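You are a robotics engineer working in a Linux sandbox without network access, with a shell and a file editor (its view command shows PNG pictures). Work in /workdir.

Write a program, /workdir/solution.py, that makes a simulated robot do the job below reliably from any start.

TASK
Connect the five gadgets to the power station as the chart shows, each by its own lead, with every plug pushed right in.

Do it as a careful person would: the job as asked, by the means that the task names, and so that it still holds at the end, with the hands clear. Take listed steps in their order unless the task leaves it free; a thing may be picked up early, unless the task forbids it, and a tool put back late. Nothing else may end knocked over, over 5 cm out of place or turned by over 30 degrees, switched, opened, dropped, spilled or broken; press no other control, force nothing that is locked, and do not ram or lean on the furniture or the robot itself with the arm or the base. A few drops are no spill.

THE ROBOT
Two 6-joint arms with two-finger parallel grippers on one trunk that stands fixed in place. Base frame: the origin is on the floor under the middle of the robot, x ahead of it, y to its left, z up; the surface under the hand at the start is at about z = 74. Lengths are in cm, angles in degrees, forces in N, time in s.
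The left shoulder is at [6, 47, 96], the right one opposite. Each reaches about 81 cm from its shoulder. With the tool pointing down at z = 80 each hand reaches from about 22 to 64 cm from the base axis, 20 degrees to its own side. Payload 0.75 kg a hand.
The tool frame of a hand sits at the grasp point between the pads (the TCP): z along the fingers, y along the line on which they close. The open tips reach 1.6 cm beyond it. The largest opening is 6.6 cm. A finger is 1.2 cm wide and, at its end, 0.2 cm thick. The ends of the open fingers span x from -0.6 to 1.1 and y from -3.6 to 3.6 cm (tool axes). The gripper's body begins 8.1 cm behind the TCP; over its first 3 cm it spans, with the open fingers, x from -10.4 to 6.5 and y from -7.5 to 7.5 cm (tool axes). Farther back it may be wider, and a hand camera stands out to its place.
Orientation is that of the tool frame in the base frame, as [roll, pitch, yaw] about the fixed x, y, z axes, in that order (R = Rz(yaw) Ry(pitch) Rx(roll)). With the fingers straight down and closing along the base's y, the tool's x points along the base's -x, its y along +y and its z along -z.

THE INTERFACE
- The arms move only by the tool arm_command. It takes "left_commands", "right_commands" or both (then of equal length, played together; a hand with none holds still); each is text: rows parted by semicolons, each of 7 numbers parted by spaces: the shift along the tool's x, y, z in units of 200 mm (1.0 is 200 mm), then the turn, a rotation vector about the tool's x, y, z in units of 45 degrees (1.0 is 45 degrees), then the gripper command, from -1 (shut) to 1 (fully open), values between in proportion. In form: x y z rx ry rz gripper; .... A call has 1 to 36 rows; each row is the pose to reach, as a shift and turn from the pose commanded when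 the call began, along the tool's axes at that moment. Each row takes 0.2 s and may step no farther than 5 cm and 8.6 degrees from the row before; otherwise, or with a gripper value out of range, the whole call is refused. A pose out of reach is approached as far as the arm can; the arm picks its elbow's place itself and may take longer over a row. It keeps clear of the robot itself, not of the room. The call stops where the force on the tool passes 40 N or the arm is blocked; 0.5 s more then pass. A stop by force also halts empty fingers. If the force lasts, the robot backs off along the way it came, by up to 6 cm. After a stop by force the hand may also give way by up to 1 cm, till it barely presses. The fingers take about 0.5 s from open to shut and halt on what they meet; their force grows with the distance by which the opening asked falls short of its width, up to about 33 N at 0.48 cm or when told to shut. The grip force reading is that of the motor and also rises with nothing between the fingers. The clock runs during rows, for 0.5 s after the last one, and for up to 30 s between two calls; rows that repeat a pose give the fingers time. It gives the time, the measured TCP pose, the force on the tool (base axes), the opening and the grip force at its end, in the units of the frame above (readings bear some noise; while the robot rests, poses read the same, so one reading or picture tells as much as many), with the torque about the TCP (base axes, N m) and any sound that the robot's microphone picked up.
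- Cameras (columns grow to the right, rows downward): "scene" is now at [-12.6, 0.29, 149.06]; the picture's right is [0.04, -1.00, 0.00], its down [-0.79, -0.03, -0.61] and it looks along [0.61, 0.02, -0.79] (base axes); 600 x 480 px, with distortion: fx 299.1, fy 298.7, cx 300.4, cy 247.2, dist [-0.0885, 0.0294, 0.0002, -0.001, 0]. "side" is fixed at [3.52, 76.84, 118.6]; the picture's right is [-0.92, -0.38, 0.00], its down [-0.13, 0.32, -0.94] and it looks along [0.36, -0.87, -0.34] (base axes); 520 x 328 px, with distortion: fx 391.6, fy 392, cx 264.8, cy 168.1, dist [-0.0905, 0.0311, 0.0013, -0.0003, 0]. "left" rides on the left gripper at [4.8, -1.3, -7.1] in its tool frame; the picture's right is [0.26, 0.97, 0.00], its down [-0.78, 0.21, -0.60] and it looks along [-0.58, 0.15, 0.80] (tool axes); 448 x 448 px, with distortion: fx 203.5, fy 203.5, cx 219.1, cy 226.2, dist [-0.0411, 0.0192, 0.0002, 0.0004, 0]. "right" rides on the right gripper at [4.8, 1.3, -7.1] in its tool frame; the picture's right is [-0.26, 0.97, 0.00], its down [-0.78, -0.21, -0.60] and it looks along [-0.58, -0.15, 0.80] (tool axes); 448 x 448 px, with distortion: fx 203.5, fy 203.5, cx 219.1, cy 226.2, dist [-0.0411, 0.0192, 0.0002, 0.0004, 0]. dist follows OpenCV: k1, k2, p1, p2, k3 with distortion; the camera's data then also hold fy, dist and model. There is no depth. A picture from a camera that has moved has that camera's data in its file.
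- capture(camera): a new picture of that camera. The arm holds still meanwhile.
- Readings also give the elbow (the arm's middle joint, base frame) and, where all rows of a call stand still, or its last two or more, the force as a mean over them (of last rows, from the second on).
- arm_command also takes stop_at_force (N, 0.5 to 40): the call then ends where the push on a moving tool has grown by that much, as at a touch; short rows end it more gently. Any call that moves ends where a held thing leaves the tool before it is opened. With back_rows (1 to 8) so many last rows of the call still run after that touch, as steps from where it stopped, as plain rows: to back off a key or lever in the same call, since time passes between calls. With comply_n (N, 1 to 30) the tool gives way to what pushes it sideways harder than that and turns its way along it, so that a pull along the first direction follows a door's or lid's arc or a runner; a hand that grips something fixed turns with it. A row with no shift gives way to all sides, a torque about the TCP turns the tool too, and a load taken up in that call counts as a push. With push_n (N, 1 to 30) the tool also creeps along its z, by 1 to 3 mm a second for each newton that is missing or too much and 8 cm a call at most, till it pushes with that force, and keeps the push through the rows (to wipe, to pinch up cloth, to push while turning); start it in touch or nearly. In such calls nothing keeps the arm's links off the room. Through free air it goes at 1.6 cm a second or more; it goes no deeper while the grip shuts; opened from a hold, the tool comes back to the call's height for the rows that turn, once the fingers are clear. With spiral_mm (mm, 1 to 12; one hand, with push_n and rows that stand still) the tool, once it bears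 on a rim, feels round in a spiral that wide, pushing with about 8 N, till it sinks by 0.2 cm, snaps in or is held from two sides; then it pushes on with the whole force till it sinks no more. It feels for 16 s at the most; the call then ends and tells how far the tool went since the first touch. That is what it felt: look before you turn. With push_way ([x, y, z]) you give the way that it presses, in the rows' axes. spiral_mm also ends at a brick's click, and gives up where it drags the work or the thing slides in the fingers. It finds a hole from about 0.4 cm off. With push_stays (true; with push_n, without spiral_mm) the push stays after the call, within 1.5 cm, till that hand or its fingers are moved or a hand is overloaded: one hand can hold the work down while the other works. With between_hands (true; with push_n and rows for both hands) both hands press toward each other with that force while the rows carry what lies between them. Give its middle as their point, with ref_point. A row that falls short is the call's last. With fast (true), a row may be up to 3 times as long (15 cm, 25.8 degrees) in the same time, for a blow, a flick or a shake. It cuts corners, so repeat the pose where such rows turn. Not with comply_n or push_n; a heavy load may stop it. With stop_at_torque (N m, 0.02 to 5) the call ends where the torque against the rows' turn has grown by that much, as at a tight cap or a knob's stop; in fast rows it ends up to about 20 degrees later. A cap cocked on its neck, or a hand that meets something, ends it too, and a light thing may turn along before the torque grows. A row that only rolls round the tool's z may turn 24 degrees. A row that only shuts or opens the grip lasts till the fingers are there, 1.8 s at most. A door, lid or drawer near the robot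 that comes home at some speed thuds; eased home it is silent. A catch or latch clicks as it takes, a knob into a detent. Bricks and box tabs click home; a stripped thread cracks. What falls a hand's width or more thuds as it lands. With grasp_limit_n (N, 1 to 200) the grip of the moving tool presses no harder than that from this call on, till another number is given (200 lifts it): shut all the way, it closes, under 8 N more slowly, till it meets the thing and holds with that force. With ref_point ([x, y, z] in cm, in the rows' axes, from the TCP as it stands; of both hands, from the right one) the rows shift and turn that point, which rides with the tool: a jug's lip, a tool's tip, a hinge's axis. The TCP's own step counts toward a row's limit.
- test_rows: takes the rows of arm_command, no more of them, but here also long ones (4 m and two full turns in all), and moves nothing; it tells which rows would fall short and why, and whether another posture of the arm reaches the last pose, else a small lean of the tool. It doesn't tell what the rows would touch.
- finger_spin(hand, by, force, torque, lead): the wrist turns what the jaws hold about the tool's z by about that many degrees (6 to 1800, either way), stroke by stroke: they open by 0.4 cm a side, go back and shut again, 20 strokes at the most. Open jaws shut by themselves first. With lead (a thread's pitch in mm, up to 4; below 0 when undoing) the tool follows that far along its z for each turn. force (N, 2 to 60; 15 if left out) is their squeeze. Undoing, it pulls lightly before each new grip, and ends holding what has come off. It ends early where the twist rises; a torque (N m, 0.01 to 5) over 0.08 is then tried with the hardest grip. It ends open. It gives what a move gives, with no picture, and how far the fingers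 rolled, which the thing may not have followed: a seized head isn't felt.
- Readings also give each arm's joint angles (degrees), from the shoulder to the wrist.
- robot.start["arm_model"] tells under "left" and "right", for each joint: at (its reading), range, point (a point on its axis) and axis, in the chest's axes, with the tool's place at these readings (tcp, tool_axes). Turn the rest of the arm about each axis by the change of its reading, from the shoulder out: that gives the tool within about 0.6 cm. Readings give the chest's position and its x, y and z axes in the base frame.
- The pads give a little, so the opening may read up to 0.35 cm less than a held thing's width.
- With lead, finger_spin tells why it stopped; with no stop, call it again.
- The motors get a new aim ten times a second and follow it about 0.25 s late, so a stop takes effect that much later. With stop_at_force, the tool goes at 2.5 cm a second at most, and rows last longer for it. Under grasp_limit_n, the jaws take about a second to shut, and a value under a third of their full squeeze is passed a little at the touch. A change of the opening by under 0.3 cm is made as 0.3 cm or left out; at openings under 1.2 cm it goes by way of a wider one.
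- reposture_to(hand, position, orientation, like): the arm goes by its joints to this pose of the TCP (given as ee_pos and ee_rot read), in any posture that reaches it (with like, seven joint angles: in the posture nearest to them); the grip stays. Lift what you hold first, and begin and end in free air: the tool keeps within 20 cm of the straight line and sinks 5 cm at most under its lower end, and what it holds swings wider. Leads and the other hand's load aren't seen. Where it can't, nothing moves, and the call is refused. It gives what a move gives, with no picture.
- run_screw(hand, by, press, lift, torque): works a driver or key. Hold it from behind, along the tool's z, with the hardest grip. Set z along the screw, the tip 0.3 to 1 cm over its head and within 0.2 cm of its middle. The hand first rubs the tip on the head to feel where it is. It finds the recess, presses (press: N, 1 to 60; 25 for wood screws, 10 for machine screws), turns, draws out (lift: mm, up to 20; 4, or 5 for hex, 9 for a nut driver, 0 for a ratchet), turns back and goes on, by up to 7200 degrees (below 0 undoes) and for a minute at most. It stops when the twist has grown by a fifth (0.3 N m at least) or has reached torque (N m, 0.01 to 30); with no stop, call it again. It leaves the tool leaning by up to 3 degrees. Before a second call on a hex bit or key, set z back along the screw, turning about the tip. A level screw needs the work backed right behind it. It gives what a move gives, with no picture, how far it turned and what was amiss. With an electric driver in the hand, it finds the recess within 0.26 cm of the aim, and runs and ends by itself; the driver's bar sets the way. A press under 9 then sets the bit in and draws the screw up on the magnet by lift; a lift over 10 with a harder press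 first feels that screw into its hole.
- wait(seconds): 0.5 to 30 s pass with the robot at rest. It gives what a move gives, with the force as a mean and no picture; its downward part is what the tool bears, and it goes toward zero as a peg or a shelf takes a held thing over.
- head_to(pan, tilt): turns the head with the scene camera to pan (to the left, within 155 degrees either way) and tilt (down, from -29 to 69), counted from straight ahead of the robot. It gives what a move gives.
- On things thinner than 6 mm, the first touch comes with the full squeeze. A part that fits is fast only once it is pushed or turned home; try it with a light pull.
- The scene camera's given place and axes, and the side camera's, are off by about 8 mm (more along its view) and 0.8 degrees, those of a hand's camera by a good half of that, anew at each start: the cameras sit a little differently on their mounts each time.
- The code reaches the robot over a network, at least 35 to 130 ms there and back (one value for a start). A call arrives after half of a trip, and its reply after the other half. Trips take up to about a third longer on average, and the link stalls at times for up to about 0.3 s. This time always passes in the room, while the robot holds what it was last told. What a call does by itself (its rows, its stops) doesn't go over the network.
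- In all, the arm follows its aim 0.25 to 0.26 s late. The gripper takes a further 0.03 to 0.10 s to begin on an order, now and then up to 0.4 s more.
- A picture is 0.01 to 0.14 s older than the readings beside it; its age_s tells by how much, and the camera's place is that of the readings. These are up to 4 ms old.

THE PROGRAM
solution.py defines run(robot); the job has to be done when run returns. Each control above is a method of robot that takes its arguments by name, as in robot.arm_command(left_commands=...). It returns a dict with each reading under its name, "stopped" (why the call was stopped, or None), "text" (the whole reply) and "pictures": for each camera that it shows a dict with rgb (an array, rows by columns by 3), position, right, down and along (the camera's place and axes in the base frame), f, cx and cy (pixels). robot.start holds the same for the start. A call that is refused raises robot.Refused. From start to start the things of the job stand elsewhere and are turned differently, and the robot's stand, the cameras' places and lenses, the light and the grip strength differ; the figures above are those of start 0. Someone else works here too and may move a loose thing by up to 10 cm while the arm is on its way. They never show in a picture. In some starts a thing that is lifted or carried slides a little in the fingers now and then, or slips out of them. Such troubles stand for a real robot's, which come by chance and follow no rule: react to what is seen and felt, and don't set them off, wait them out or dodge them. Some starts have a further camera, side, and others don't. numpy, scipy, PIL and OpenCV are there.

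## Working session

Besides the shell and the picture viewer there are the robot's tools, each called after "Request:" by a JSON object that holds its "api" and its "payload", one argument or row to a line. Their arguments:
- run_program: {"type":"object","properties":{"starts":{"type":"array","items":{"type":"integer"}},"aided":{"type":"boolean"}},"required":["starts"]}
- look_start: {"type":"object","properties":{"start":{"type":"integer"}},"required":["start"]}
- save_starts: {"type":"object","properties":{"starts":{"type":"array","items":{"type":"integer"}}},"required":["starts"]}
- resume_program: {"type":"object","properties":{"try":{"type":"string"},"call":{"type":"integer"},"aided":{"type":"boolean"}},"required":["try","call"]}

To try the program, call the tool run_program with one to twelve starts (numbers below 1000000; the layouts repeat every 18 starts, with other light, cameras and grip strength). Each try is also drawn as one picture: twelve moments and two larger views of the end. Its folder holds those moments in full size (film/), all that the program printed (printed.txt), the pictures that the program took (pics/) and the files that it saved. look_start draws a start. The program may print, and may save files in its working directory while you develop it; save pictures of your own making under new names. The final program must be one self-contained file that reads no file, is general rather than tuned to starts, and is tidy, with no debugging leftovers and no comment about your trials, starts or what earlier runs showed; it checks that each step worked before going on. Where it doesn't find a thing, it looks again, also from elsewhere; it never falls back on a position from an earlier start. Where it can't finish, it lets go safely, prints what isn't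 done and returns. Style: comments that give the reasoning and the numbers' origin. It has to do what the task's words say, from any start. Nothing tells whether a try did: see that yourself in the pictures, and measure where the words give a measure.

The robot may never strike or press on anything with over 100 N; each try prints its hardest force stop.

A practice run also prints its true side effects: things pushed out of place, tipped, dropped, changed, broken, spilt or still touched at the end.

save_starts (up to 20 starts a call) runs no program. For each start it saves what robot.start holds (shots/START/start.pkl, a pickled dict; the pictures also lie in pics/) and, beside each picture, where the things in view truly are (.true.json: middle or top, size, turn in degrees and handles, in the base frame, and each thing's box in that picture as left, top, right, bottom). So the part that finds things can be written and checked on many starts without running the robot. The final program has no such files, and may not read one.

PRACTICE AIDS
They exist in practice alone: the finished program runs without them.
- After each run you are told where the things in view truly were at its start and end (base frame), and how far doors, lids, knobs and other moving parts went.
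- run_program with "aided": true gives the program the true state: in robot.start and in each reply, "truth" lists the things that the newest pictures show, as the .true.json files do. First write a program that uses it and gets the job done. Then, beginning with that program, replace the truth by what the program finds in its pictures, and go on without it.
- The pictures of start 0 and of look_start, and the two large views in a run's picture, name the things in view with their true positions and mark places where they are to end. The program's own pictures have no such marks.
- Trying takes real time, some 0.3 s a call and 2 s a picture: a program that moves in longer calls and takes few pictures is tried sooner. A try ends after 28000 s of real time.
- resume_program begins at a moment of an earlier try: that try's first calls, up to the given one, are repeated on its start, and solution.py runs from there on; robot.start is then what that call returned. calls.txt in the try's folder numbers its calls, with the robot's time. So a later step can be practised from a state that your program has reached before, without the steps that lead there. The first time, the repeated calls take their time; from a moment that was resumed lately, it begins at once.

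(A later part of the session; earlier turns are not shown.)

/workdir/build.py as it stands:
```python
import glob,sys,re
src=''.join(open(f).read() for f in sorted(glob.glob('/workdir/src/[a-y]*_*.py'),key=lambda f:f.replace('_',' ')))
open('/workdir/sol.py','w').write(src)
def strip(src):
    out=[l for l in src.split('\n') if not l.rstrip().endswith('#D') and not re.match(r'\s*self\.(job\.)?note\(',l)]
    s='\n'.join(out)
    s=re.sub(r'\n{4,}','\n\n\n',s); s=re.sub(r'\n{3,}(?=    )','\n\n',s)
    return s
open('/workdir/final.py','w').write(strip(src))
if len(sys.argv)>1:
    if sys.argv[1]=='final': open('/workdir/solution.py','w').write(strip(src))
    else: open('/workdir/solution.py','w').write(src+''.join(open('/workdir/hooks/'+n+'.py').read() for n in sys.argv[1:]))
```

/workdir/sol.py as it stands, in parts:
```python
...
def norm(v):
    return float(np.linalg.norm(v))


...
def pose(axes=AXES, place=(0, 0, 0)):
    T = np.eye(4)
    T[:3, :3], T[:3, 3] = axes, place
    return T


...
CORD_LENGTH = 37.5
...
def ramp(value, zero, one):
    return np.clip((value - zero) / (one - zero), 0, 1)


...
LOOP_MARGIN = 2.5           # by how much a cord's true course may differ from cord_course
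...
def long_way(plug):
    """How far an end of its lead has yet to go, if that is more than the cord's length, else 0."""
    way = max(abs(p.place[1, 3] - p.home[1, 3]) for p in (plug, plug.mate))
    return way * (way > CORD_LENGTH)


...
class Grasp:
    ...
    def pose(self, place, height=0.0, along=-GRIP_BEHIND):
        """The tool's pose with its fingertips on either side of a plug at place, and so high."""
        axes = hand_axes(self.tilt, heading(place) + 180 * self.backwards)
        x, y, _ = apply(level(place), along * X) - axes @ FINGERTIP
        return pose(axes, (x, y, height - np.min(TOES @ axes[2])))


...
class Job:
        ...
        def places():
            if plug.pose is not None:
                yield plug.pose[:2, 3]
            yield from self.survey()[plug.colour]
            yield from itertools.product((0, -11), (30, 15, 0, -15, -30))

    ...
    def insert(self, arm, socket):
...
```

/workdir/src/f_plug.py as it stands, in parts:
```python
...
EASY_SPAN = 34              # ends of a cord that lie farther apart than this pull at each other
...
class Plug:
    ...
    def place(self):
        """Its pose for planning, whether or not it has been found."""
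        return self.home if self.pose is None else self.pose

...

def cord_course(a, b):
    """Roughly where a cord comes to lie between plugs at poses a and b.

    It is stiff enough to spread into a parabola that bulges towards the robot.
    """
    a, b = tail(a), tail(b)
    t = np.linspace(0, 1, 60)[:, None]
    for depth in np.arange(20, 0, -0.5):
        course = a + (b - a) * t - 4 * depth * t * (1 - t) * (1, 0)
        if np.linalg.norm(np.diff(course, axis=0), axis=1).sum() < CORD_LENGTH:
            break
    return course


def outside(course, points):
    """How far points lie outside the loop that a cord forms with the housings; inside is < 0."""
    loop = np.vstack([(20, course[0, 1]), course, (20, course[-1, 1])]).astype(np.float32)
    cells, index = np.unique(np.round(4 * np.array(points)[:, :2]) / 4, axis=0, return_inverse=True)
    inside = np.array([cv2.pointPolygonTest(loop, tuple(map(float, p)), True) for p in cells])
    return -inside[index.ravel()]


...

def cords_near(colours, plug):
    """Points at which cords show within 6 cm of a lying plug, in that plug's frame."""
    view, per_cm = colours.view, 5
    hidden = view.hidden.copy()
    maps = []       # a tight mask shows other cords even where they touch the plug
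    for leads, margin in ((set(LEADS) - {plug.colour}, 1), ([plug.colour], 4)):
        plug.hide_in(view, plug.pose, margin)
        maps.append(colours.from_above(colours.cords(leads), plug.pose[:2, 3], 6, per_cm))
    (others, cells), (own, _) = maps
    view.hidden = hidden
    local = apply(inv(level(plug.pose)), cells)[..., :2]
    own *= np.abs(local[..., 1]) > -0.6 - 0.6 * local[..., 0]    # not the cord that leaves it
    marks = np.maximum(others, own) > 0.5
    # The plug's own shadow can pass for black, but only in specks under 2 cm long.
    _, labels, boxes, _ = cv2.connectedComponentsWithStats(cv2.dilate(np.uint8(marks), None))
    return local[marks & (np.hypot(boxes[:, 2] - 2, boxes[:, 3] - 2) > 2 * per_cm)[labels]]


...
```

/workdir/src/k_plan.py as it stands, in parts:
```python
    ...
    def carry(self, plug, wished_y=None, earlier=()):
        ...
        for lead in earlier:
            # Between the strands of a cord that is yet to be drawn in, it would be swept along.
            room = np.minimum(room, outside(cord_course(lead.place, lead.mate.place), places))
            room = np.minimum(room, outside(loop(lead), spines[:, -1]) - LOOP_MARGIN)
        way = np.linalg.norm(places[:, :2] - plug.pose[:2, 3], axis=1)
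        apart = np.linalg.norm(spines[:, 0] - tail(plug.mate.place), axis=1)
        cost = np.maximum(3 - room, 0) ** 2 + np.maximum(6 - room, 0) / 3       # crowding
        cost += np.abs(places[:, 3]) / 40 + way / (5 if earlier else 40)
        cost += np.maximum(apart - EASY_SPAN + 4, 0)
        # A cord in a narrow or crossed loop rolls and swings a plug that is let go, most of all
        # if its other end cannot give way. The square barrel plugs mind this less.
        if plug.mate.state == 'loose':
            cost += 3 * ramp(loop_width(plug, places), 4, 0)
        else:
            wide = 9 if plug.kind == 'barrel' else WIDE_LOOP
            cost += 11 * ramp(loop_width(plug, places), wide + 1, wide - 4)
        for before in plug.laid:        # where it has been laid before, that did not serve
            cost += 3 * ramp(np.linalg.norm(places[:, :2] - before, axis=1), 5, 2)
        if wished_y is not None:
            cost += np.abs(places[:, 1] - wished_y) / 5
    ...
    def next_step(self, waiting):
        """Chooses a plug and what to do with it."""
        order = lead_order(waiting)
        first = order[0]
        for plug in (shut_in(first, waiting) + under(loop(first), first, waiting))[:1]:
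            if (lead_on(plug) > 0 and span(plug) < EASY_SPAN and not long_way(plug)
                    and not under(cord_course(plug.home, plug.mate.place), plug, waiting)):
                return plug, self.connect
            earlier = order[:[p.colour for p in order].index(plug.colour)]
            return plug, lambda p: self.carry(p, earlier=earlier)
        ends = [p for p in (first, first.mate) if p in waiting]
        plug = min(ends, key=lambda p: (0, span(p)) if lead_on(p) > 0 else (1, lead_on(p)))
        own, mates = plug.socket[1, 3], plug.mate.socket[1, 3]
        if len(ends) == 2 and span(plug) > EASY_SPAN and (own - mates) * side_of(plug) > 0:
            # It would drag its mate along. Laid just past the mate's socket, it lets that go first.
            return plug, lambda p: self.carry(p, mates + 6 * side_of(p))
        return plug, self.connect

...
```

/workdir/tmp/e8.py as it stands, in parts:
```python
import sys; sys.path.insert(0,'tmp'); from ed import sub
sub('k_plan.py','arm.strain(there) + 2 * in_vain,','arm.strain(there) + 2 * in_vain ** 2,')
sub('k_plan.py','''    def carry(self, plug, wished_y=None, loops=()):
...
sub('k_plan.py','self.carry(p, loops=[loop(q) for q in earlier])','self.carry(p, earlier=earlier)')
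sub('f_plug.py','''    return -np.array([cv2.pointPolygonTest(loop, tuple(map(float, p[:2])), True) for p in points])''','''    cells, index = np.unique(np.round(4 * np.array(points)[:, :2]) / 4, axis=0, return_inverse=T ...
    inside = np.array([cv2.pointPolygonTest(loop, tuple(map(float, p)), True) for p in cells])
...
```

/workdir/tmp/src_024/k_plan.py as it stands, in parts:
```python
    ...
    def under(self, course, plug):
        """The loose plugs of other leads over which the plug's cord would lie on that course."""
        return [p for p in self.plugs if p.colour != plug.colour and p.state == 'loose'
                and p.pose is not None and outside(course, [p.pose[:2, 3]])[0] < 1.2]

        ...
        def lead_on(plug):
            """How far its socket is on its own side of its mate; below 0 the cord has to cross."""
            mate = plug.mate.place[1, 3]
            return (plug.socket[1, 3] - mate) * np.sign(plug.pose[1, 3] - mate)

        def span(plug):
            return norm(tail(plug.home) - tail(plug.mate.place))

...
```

View /workdir/tmp/b.png

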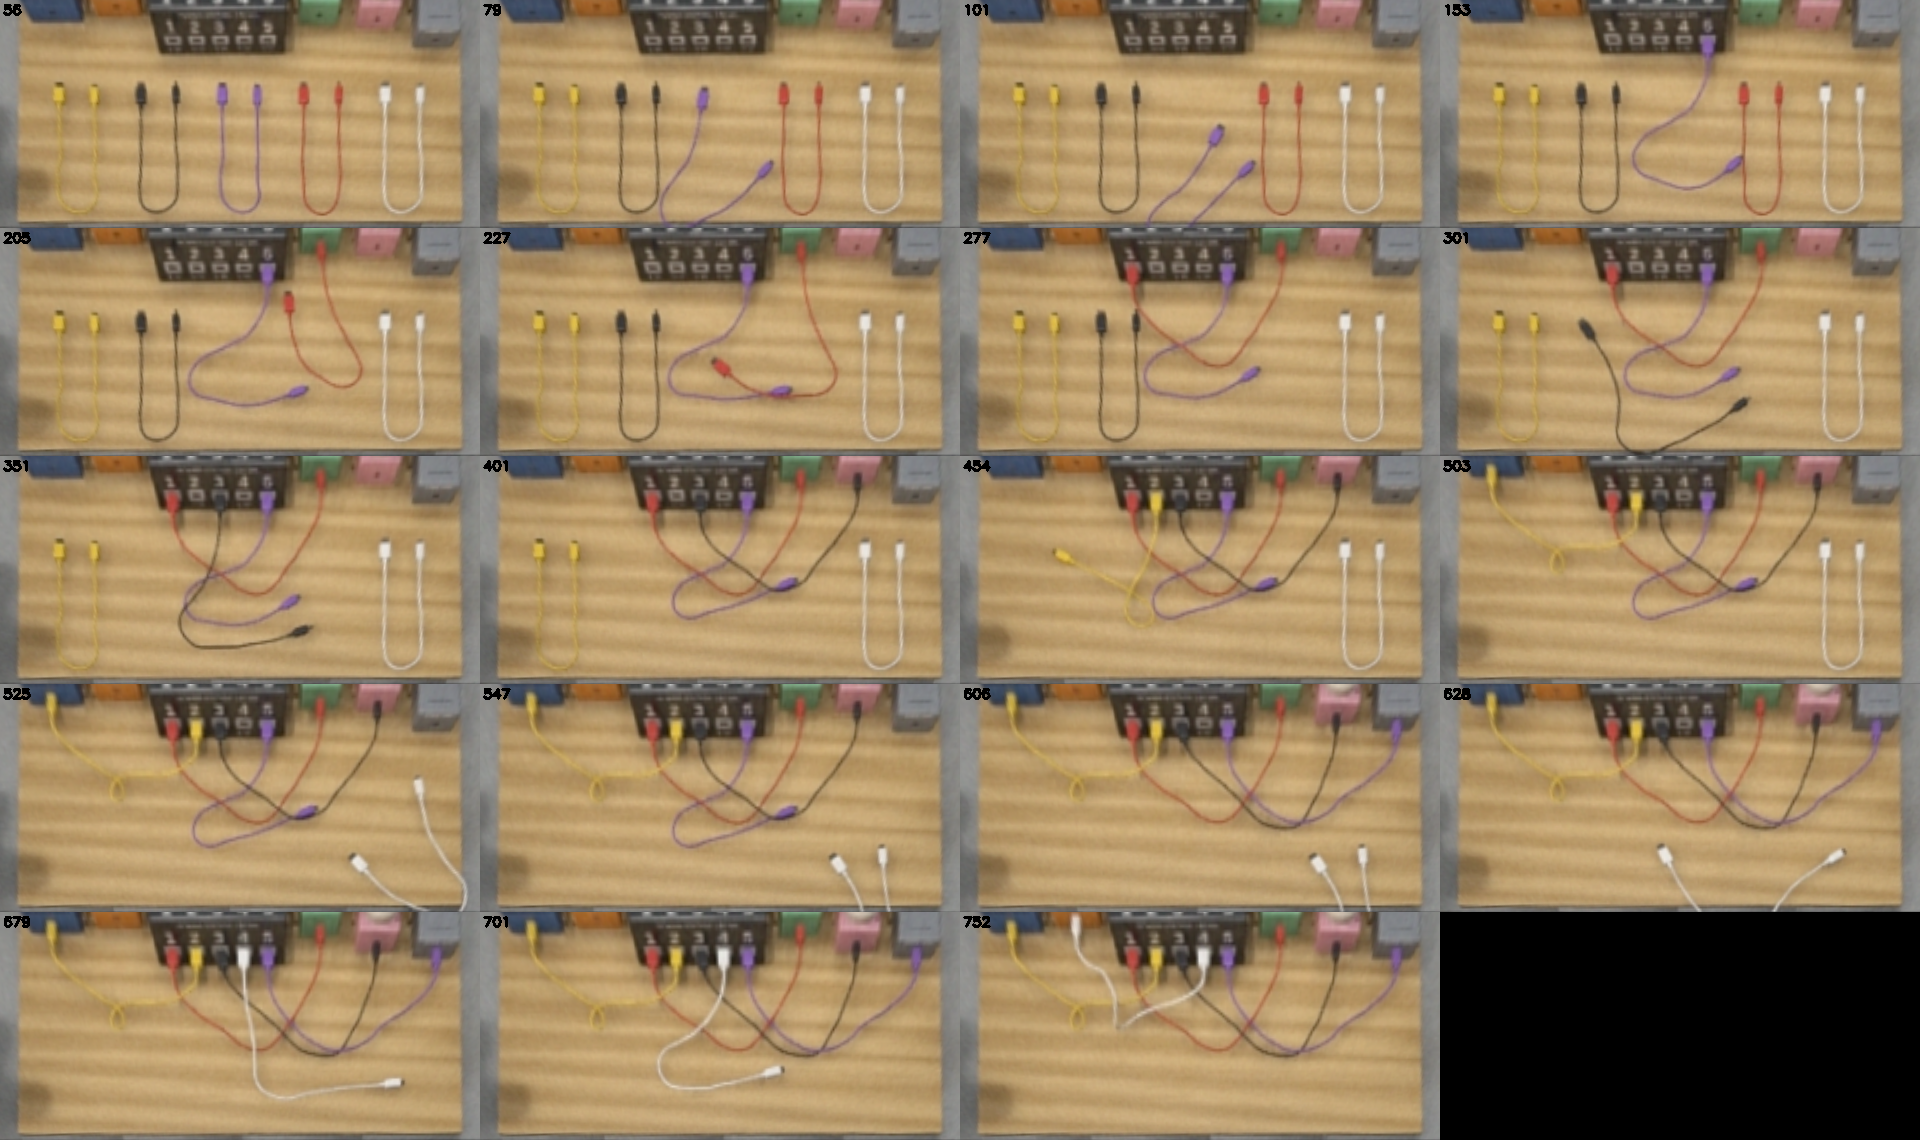

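```bash
cd /workdir; cat > tmp/e9.py <<'EOF'
import sys; sys.path.insert(0,'tmp'); from ed import sub
sub('f_plug.py','''def cord_course(a, b):
    """Roughly where a cord comes to lie between plugs at poses a and b.

    It is stiff enough to spread into a parabola that bulges towards the robot.
    """''','''def cord_course(a, b, length=CORD_LENGTH):
    """Roughly where a cord comes to lie between plugs at poses a and b.

    It is stiff enough to spread into a parabola that bulges towards the robot, by 20 cm at most.
    """''')
sub('f_plug.py','.sum() < CORD_LENGTH:','.sum() < length:')
sub('k_plan.py','''        cost += np.maximum(apart - EASY_SPAN + 4, 0)
''','''        cost += np.maximum(apart - EASY_SPAN + 4, 0)
        for lead in earlier:        # while its ends are on their way, its cord sweeps deeper
            cost += 2 * ramp(outside(cord_course(lead.home, lead.mate.home, np.inf), places), 4, 0)
''')
EOF
python3 tmp/e9.py; python3 build.py; time ./py tmp/simplan.py $(seq 0 17)
```

```text
0 [38. -2.] bsL15>-3,14,0 psR15>-8,-20,0 pwL15>-10,8,0 rsR15 rwR15>-2,4,0 rwL15 bsL15>1,-0,0 bwL15 bsR15 ywL15 ysL15 wwR15>-8,-32,0 wsR15>-10,-28,0 pwR15 psR15 wwR15 wsR11>-11,-3,-75 wsL15
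1 [44.  4.] bsL15>-13,7,0 psL15>-15,-6,0 pwL37 rsR23 rwR15>-9,1,15 rwL15 bsL15>-15,-2,0 bwL15 bsR15 ywL15 ysL15 wwR15>-15,-12,0 wsR15>-6,-32,-15 psR15 wwR15>-14,-4,0 wwL24 wsR15>-14,-5,-45 wsL15
2 [38. -7.] bsL15>-3,14,0 psR15>-8,-20,0 pwR15>-10,8,0 rsR15 rwR15>-2,8,0 rwL15 bsL26>3,-0,-30 bwL15>-2,12,30 bwR15 bsR15 ywL18 ysL15 wwR15>-8,-32,0 wsR15>-10,-28,0 pwR15 psR15 wwR15 wsR11>-11,-3,-75 wsL15
3 [43.  3.] bsL15>-13,7,0 psR16>-9,-20,0 pwL15>-14,2,0 rsR15 rwR15>-5,0,15 rwL15 bsL15>-12,-3,0 bwL15 bsR15 ywL15 ysL15 wwR15>-14,-22,0 wsR15>-7,-32,0 pwR22 psR15 wwR15>-12,-4,0 wwL23 wsR15>-13,-4,-60 wsL15
4 [43. -2.] bsL15>-13,7,0 psR15>-9,-20,0 pwL15>-14,2,0 rsR15 rwR15>-3,4,0 rwL15 bsL15>-12,-3,0 bwL27 bsR15 ywL15 ysL15 wwR15>-14,-22,0 wsR15>-7,-32,0 pwR15 psR15 wwR19 wsR15>-13,-3,-60 wsL15
5 [44. -6.] bsL15>-13,7,0 psR15>-9,-20,0 pwR15>-15,2,0 rsR15 rwR16>-5,8,0 rwL19 bsR15>-13,-4,0 bwL15>-9,8,0 bwR26 bsR15 ywL30 ysL15 wwR15>-15,-22,0 wsR15>-7,-32,0 pwR15 psR15 wwR15 wsR15>-14,-3,-60 wsL15
6 [43.  3.] bsL15>-13,7,0 psR18>-9,-20,0 pwL15>-15,2,0 rsR16 rwR15>-6,-0,15 rwL15 bsL15>-13,-4,0 bwL15 bsR15 ywL15 ysL15 wwR15>-15,-22,0 wsR15>-7,-32,0 pwL15>-12,-4,0 pwR27 psR15 wwR15>-12,-4,0 wwL23 wsR15>-13,-4,-60 wsL15
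7 [38.  4.] bsL15>-3,14,0 psR15>-9,-20,0 pwL15>-10,8,0 rsR15 rwR15>-3,0,15 rwL15 bsL15>-8,-9,0 bwL15 bsR15 ywL15 ysL15 wwR15>-9,-32,0 wsR15>-11,-27,0 pwR20 psR15 wwR15>-8,6,45 wwL15 wsR15>-10,-15,-75 wsL18
8 [39. -1.] bsL15>-3,14,0 psR15>-9,-20,0 pwL15>-10,8,0 rsR15 rwR15>-2,4,0 rwL15 bsL15>0,-2,0 bwL15 bsR15 ywL15 ysL15 wwR15>-9,-32,0 wsR15>-11,-27,0 pwR15 psR15 wwR15 wsR13>-12,-2,-75 wsL15
9 [39. -6.] bsL15>-3,14,0 psR15>-9,-20,0 pwR15>-11,8,0 rsR15 rwR15>-2,7,0 rwL15 bsL26>2,-2,-30 bwL16>3,4,0 bwR15 bsR15 ywL18 ysL15 wwR15>-10,-32,0 wsR15>-11,-27,0 pwR15 psR15 wwR15 wsR15>-12,-2,-75 wsL15
10 [39. -0.] bsL15>-3,14,0 psR15>-9,-20,0 pwL15>-10,8,0 rsR15 rwR15>-3,4,0 rwL15 bsL15>0,-2,0 bwL15 bsR15 ywL15 ysL15 wwR15>-9,-32,0 wsR15>-11,-27,0 pwR15 psR15 wwR17 wsR13>-12,-2,-75 wsL15
11 [38. -7.] bsL15>-3,14,0 psR15>-8,-20,0 pwR15>-10,8,0 rsR15 rwR15>-2,8,0 rwL15 bsL26>3,-0,-30 bwL15>-2,12,30 bwR15 bsR15 ywL18 ysL15 wwR15>-8,-32,0 wsR15>-10,-28,0 pwR15 psR15 wwR15 wsR11>-11,-3,-75 wsL15
12 [44. -7.] bsL15>-13,7,0 psR15>-9,-20,0 pwR15>-15,2,0 rsR15 rwR15>-7,10,0 rwL23 bsR15>-13,-4,0 bwL15>-9,8,0 bwR20 bsR15 ywL37 ysL15 wwR15>-15,-22,0 wsR15>-7,-32,0 pwR15 psR15 wwR15 wsR15>-14,-1,-60 wsL16
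13 [43.  3.] bsL15>-13,7,0 psR16>-9,-20,0 pwL15>-14,2,0 rsR15 rwR15>-5,0,15 rwL15 bsL15>-12,-3,0 bwL15 bsR15 ywL15 ysL15 wwR15>-14,-22,0 wsR15>-7,-32,0 pwR22 psR15 wwR15>-12,-4,0 wwL23 wsR15>-13,-4,-60 wsL15
14 [39. -2.] bsL15>-3,14,0 psR15>-9,-20,0 pwL15>-11,8,0 rsR15 rwR15>-3,4,0 rwL15 bsL15>0,-0,0 bwL18 bsR15 ywL15 ysL15 wwR15>-9,-32,0 wsR15>-11,-27,0 pwR15 psR15 wwR15 wsR15>-12,-2,-75 wsL15
15 [43. -7.] bsL15>-13,7,0 psR15>-9,-20,0 pwR15>-14,2,0 rsR15 rwR15>-4,10,0 rwL19 bsR15>3,-1,0 bwL15>-7,10,0 bwR18 bsR15 ywL32 ysL15 wwR15>-14,-22,0 wsR15>-7,-32,0 pwR15 psR15 wwR15 wsR15>-13,-2,-60 wsL15
16 [43. -0.] bsL15>-13,7,0 psR15>-9,-20,0 pwL15>-15,2,0 rsR15 rwR15>-4,4,0 rwL15 bsL15>-13,-4,0 bwL24 bsR15 ywL15 ysL15 wwR15>-15,-22,0 wsR15>-7,-32,0 pwR15 psR15 wwR15>-11,-26,0 wwR28 wsR15>-13,-3,-60 wsL15
17 [43. -2.] bsL15>-13,7,0 psR15>-9,-20,0 pwL15>-14,2,0 rsR15 rwR15>-3,4,0 rwL15 bsL15>-12,-3,0 bwL27 bsR15 ywL15 ysL15 wwR15>-14,-22,0 wsR15>-7,-32,0 pwR15 psR15 wwR19 wsR15>-13,-3,-60 wsL15
real	1m40.713s
user	1m34.344s
sys	0m4.781s
```

```bash
cd /workdir; cat > tmp/e10.py <<'EOF'
import sys; sys.path.insert(0,'tmp'); from ed import sub
sub('k_plan.py','''            if (lead_on(plug) > 0 and span(plug) < EASY_SPAN and not long_way(plug)
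                    and not under(cord_course(plug.home, plug.mate.place), plug, waiting)):
                return plug, self.connect
''','''            # Its own socket is the best place for it, if its cord then falls on no other plug.
            others = [p.pose[:2, 3] for p in waiting if p.colour != plug.colour]
            off = np.abs(outside(cord_course(plug.home, plug.mate.place), others)).min()
            if lead_on(plug) > 0 and span(plug) < EASY_SPAN and off > LOOP_MARGIN and not long_way(plug):
                return plug, self.connect
''')
EOF
python3 tmp/e10.py; python3 build.py; time ./py tmp/simplan.py $(seq 0 17)
```

```text
0 [38. -2.] bsL15>-3,14,0 psR15>-8,-20,0 pwR15 rsR15 rwR15>-2,4,0 rwL15 bsL15>1,0,0 bwL15 bsR15 ywL15 ysL15 wwR15>-10,-4,0 wsR15>-7,-32,0 psR15 wwR15 wsR15>-11,-5,-75 wsL15
1 [44.  4.] bsL15>-13,7,0 psL15>-15,-6,0 pwL37 rsR23 rwR15>-9,1,15 rwL15 bsL15>-15,-2,0 bwL15 bsR15 ywL15 ysL15 wwR15>-15,-12,0 wsR15>-6,-32,-15 psR15 wwR15>-14,-4,0 wwL24 wsR15>-14,-5,-45 wsL15
2 [38. -7.] bsL15>-3,14,0 psR15>-8,-20,0 pwR15 rsR15 rwR15>-7,6,0 rwL15 bsL24>3,2,-15 bwL15>-7,10,0 bwR15 bsR15 ywL18 ysL15 wwR15>-10,-4,0 wsR15>-7,-32,0 psR15 wwR15 wsR15>-11,-5,-75 wsL17
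3 [43.  3.] bsL15>-13,7,0 psR16>-9,-20,0 pwL15>-14,2,0 rsR15 rwR15>-5,0,15 rwL15 bsL15>-12,-3,0 bwL15 bsR15 ywL15 ysL15 wwR15>-14,-22,0 wsR15>-7,-32,0 pwR22 psR15 wwR15>-12,-4,0 wwL23 wsR15>-13,-4,-60 wsL15
4 [43. -2.] bsL15>-13,7,0 psR15>-9,-20,0 pwL15>-14,2,0 rsR15 rwR15>-3,4,0 rwL15 bsL15>-12,-3,0 bwL27 bsR15 ywL15 ysL15 wwR15>-14,-22,0 wsR15>-7,-32,0 pwR15 psR15 wwR19 wsR15>-13,-3,-60 wsL15
5 [44. -6.] bsL15>-13,7,0 psR15>-9,-20,0 pwR15>-15,2,0 rsR15 rwR16>-5,8,0 rwL19 bsR15>-13,-4,0 bwL15>-9,8,0 bwR26 bsR15 ywL30 ysL15 wwR15>-15,-22,0 wsR15>-7,-32,0 pwR15 psR15 wwR15 wsR15>-14,-3,-60 wsL15
6 [43.  3.] bsL15>-13,7,0 psR18>-9,-20,0 pwL15>-15,2,0 rsR16 rwR15>-6,-0,15 rwL15 bsL15>-13,-4,0 bwL15 bsR15 ywL15 ysL15 wwR15>-15,-22,0 wsR15>-7,-32,0 pwL15>-12,-4,0 pwR27 psR15 wwR15>-12,-4,0 wwL23 wsR15>-13,-4,-60 wsL15
7 [38.  4.] bsL15>-3,14,0 psR15>-9,-20,0 pwL15>-10,8,0 rsR15 rwR15>-3,0,15 rwL15 bsL15>-8,-9,0 bwL15 bsR15 ywL15 ysL15 wwR15>-9,-32,0 wsR15>-11,-27,0 pwR20 psR15 wwR15>-8,6,45 wwL15 wsR15>-10,-15,-75 wsL18
8 [39. -1.] bsL15>-3,14,0 psR15>-9,-20,0 pwL15>-10,8,0 rsR15 rwR15>-2,4,0 rwL15 bsL15>0,-2,0 bwL15 bsR15 ywL15 ysL15 wwR15>-9,-32,0 wsR15>-11,-27,0 pwR15 psR15 wwR15 wsR13>-12,-2,-75 wsL15
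9 [39. -6.] bsL15>-3,14,0 psR15>-9,-20,0 pwR15>-11,8,0 rsR15 rwR15>-2,7,0 rwL15 bsL26>2,-2,-30 bwL16>3,4,0 bwR15 bsR15 ywL18 ysL15 wwR15>-10,-32,0 wsR15>-11,-27,0 pwR15 psR15 wwR15 wsR15>-12,-2,-75 wsL15
10 [39. -0.] bsL15>-3,14,0 psR15>-9,-20,0 pwL15>-10,8,0 rsR15 rwR15>-3,4,0 rwL15 bsL15>0,-2,0 bwL15 bsR15 ywL15 ysL15 wwR15>-9,-32,0 wsR15>-11,-27,0 pwR15 psR15 wwR17 wsR13>-12,-2,-75 wsL15
11 [38. -7.] bsL15>-3,14,0 psR15>-8,-20,0 pwR15 rsR15 rwR15>-7,6,0 rwL15 bsL24>3,2,-15 bwL15>-7,10,0 bwR15 bsR15 ywL18 ysL15 wwR15>-10,-4,0 wsR15>-7,-32,0 psR15 wwR15 wsR15>-11,-5,-75 wsL17
12 [44. -7.] bsL15>-13,7,0 psR15>-9,-20,0 pwR15>-15,2,0 rsR15 rwR15>-7,10,0 rwL23 bsR15>-13,-4,0 bwL15>-9,8,0 bwR20 bsR15 ywL37 ysL15 wwR15>-15,-22,0 wsR15>-7,-32,0 pwR15 psR15 wwR15 wsR15>-14,-1,-60 wsL16
13 [43.  3.] bsL15>-13,7,0 psR16>-9,-20,0 pwL15>-14,2,0 rsR15 rwR15>-5,0,15 rwL15 bsL15>-12,-3,0 bwL15 bsR15 ywL15 ysL15 wwR15>-14,-22,0 wsR15>-7,-32,0 pwR22 psR15 wwR15>-12,-4,0 wwL23 wsR15>-13,-4,-60 wsL15
14 [39. -2.] bsL15>-3,14,0 psR15>-9,-20,0 pwL15>-11,8,0 rsR15 rwR15>-3,4,0 rwL15 bsL15>0,-0,0 bwL18 bsR15 ywL15 ysL15 wwR15>-9,-32,0 wsR15>-11,-27,0 pwR15 psR15 wwR15 wsR15>-12,-2,-75 wsL15
15 [43. -7.] bsL15>-13,7,0 psR15>-9,-20,0 pwR15>-14,2,0 rsR15 rwR15>-4,10,0 rwL19 bsR15>3,-1,0 bwL15>-7,10,0 bwR18 bsR15 ywL32 ysL15 wwR15>-14,-22,0 wsR15>-7,-32,0 pwR15 psR15 wwR15 wsR15>-13,-2,-60 wsL15
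16 [43. -0.] bsL15>-13,7,0 psR15>-9,-20,0 pwL15>-15,2,0 rsR15 rwR15>-4,4,0 rwL15 bsL15>-13,-4,0 bwL24 bsR15 ywL15 ysL15 wwR15>-15,-22,0 wsR15>-7,-32,0 pwR15 psR15 wwR15>-11,-26,0 wwR28 wsR15>-13,-3,-60 wsL15
17 [43. -2.] bsL15>-13,7,0 psR15>-9,-20,0 pwL15>-14,2,0 rsR15 rwR15>-3,4,0 rwL15 bsL15>-12,-3,0 bwL27 bsR15 ywL15 ysL15 wwR15>-14,-22,0 wsR15>-7,-32,0 pwR15 psR15 wwR19 wsR15>-13,-3,-60 wsL15
real	1m42.043s
user	1m31.703s
sys	0m7.498s
```

```bash
cd /workdir; cat > tmp/e11.py <<'EOF'
import sys; sys.path.insert(0,'tmp'); from ed import sub
sub('k_plan.py','''            # Its own socket is the best place for it, if its cord then falls on no other plug.
            others = [p.pose[:2, 3] for p in waiting if p.colour != plug.colour]
            off = np.abs(outside(cord_course(plug.home, plug.mate.place), others)).min()
            if lead_on(plug) > 0 and span(plug) < EASY_SPAN and off > LOOP_MARGIN and not long_way(plug):
                return plug, self.connect
''','''            if can_go_in_early(plug, waiting):
                return plug, self.connect
''')
sub('f_plug.py','''def cords_near(''','''def can_go_in_early(plug, loose):
    """Whether it can go to its socket without dragging its mate or laying its cord on a plug."""
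    course = cord_course(plug.home, plug.mate.place)
    covers = any(np.linalg.norm(course - p.pose[:2, 3], axis=1).min() < LOOP_MARGIN
                 for p in loose if p.colour != plug.colour)
    return lead_on(plug) > 0 and span(plug) < EASY_SPAN and not long_way(plug) and not covers


def cords_near(''')
sub('k_plan.py','''        for lead in earlier:        # while its ends are on their way, its cord sweeps deeper
            cost += 2 * ramp(outside(cord_course(lead.home, lead.mate.home, np.inf), places), 4, 0)
''','''        for lead in earlier:        # while its ends are on their way, its cord sweeps deeper
            cost += 2 * ramp(outside(cord_course(lead.home, lead.mate.home, np.inf), places), 4, 0)
        for other in self.plugs:    # and this one's would sweep a plug that it passes behind
            dx, dy, _ = (other.place - plug.pose)[:3, 3]
            if earlier and other.state == 'loose' and other.colour != plug.colour and dx < -3:
                cost += 5 * ((places[:, 1] - other.place[1, 3]) * dy > 0)
''')
EOF
python3 tmp/e11.py; python3 build.py; time ./py tmp/simplan.py $(seq 0 17)
```

```text
0 [38. -2.] bsL15>-3,14,0 psR15>-8,-20,0 pwR15 rsR15 rwR15>-2,4,0 rwL15 bsL15>1,0,0 bwL15 bsR15 ywL15 ysL15 wwR15>-8,-32,0 wsR15>-10,-28,0 psR15 wwR15 wsR11>-11,-3,-75 wsL15
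1 [44.  4.] bsL15>-13,7,0 psL15>-15,-6,0 pwL37 rsR23 rwR15>-9,1,15 rwL15 bsL15>-15,-2,0 bwL15 bsR15 ywL15 ysL15 wwR15>-15,-12,0 wsR15>-6,-32,-15 psR15 wwR15>-14,-4,0 wwL24 wsR15>-14,-5,-45 wsL15
2 [38. -7.] bsL15>-3,14,0 psR15>-8,-20,0 pwR15 rsR15 rwR15>-7,6,0 rwL15 bsL24>3,2,-15 bwL15>-7,10,0 bwR15 bsR15 ywL18 ysL15 wwR15>-8,-32,0 wsR15>-10,-28,0 psR15 wwR15 wsR11>-11,-3,-75 wsL15
3 [43.  3.] bsL15>-13,7,0 psR16>-9,-20,0 pwL15>-2,-4,0 pwR25 rsR15 rwR15>-6,0,15 rwL15 bsL15>-13,-3,0 bwL15 bsR15 ywL15 ysL15 wwR15>-14,-22,0 wsR15>-7,-32,0 psR15 wwR15>-12,-4,0 wwL23 wsR15>-13,-4,-60 wsL15
4 [43. -2.] bsL15>-13,7,0 psR15>-9,-20,0 pwR19 rsR15 rwR15>-3,4,0 rwL15 bsL15>-13,-3,0 bwL27 bsR15 ywL15 ysL15 wwR15>-14,-22,0 wsR15>-7,-32,0 psR15 wwR19 wsR15>-13,-3,-60 wsL15
5 [44. -6.] bsL15>-13,7,0 psR15>-9,-20,0 pwR15 rsR15 rwR16>-5,8,0 rwL19 bsR15>-14,-2,0 bwL15>-12,6,0 bwR26 bsR15 ywL30 ysL15 wwR15>-15,-22,0 wsR15>-7,-32,0 psR15 wwR15 wsR15>-14,-3,-60 wsL15
6 [43.  3.] bsL15>-13,7,0 psR18>-9,-20,0 pwL37 rsR16 rwR15>-6,0,15 rwL15 bsL15>-13,-3,0 bwL15 bsR15 ywL15 ysL15 wwR15>-15,-22,0 wsR15>-7,-32,0 psR15 wwR15>-12,-4,0 wwL23 wsR15>-13,-4,-60 wsL15
7 [38.  4.] bsL15>-3,14,0 psR15>-9,-20,0 pwL24 rsR15 rwR15>-4,0,15 rwL15 bsL15>0,-1,45 bwL15 bsR15 ywL15 ysL15 wwR15>-9,-32,0 wsR15>-11,-27,0 psR15 wwR15>-8,6,45 wwL15 wsR15>-10,-15,-75 wsL18
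8 [39. -1.] bsL15>-3,14,0 psR15>-9,-20,0 pwR15 rsR15 rwR15>-2,4,0 rwL15 bsL15>0,-2,0 bwL15 bsR15 ywL15 ysL15 wwR15>-9,-32,0 wsR15>-11,-27,0 psR15 wwR15 wsR13>-12,-2,-75 wsL15
9 [39. -6.] bsL15>-3,14,0 psR15>-9,-20,0 pwR15 rsR15 rwR15>-5,6,0 rwL15 bsL22>1,0,-15 bwL15>-8,10,0 bwR15 bsR15 ywL18 ysL15 wwR15>-10,-32,0 wsR15>-11,-27,0 psR15 wwR15 wsR15>-12,-2,-75 wsL15
10 [39. -0.] bsL15>-3,14,0 psR15>-9,-20,0 pwR15 rsR15 rwR15>-3,4,0 rwL15 bsL15>0,-2,0 bwL15 bsR15 ywL15 ysL15 wwR15>-9,-32,0 wsR15>-11,-27,0 psR15 wwR17 wsR13>-12,-2,-75 wsL15
11 [38. -7.] bsL15>-3,14,0 psR15>-8,-20,0 pwR15 rsR15 rwR15>-7,6,0 rwL15 bsL24>3,2,-15 bwL15>-7,10,0 bwR15 bsR15 ywL18 ysL15 wwR15>-8,-32,0 wsR15>-10,-28,0 psR15 wwR15 wsR11>-11,-3,-75 wsL15
12 [44. -7.] bsL15>-13,7,0 psR15>-9,-20,0 pwR15 rsR15 rwR15>-7,10,0 rwL23 bsR15>-14,-2,0 bwL15>-13,6,0 bwR20 bsR15 ywL37 ysL15 wwR15>-15,-22,0 wsR15>-7,-32,0 psR15 wwR15 wsR15>-14,-1,-60 wsL16
13 [43.  3.] bsL15>-13,7,0 psR16>-9,-20,0 pwL15>-2,-4,0 pwR25 rsR15 rwR15>-6,0,15 rwL15 bsL15>-13,-3,0 bwL15 bsR15 ywL15 ysL15 wwR15>-14,-22,0 wsR15>-7,-32,0 psR15 wwR15>-12,-4,0 wwL23 wsR15>-13,-4,-60 wsL15
14 [39. -2.] bsL15>-3,14,0 psR15>-9,-20,0 pwR15 rsR15 rwR15>-3,4,0 rwL15 bsL15>0,-0,0 bwL18 bsR15 ywL15 ysL15 wwR15>-9,-32,0 wsR15>-11,-27,0 psR15 wwR15 wsR15>-12,-2,-75 wsL15
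15 [43. -7.] bsL15>-13,7,0 psR15>-9,-20,0 pwR15 rsR15 rwR15>-4,10,0 rwL19 bsR15>-13,-3,0 bwL15>-12,6,0 bwR18 bsR15 ywL32 ysL15 wwR15>-14,-22,0 wsR15>-7,-32,0 psR15 wwR15 wsR15>-13,-2,-60 wsL15
16 [43. -0.] bsL15>-13,7,0 psR15>-9,-20,0 pwR26 rsR15 rwR15>-4,4,0 rwL15 bsL15>-13,-3,0 bwL24 bsR15 ywL15 ysL15 wwR15>-15,-22,0 wsR15>-7,-32,0 psR15 wwR15>-11,-26,0 wwR28 wsR15>-13,-3,-60 wsL15
17 [43. -2.] bsL15>-13,7,0 psR15>-9,-20,0 pwR19 rsR15 rwR15>-3,4,0 rwL15 bsL15>-13,-3,0 bwL27 bsR15 ywL15 ysL15 wwR15>-14,-22,0 wsR15>-7,-32,0 psR15 wwR19 wsR15>-13,-3,-60 wsL15
real	1m33.623s
user	1m23.750s
sys	0m6.679s
```

```bash
cd /workdir; python3 build.py rec main; rm -rf tmp/src_047; cp -r src tmp/src_047
```

```text
(no output)
```

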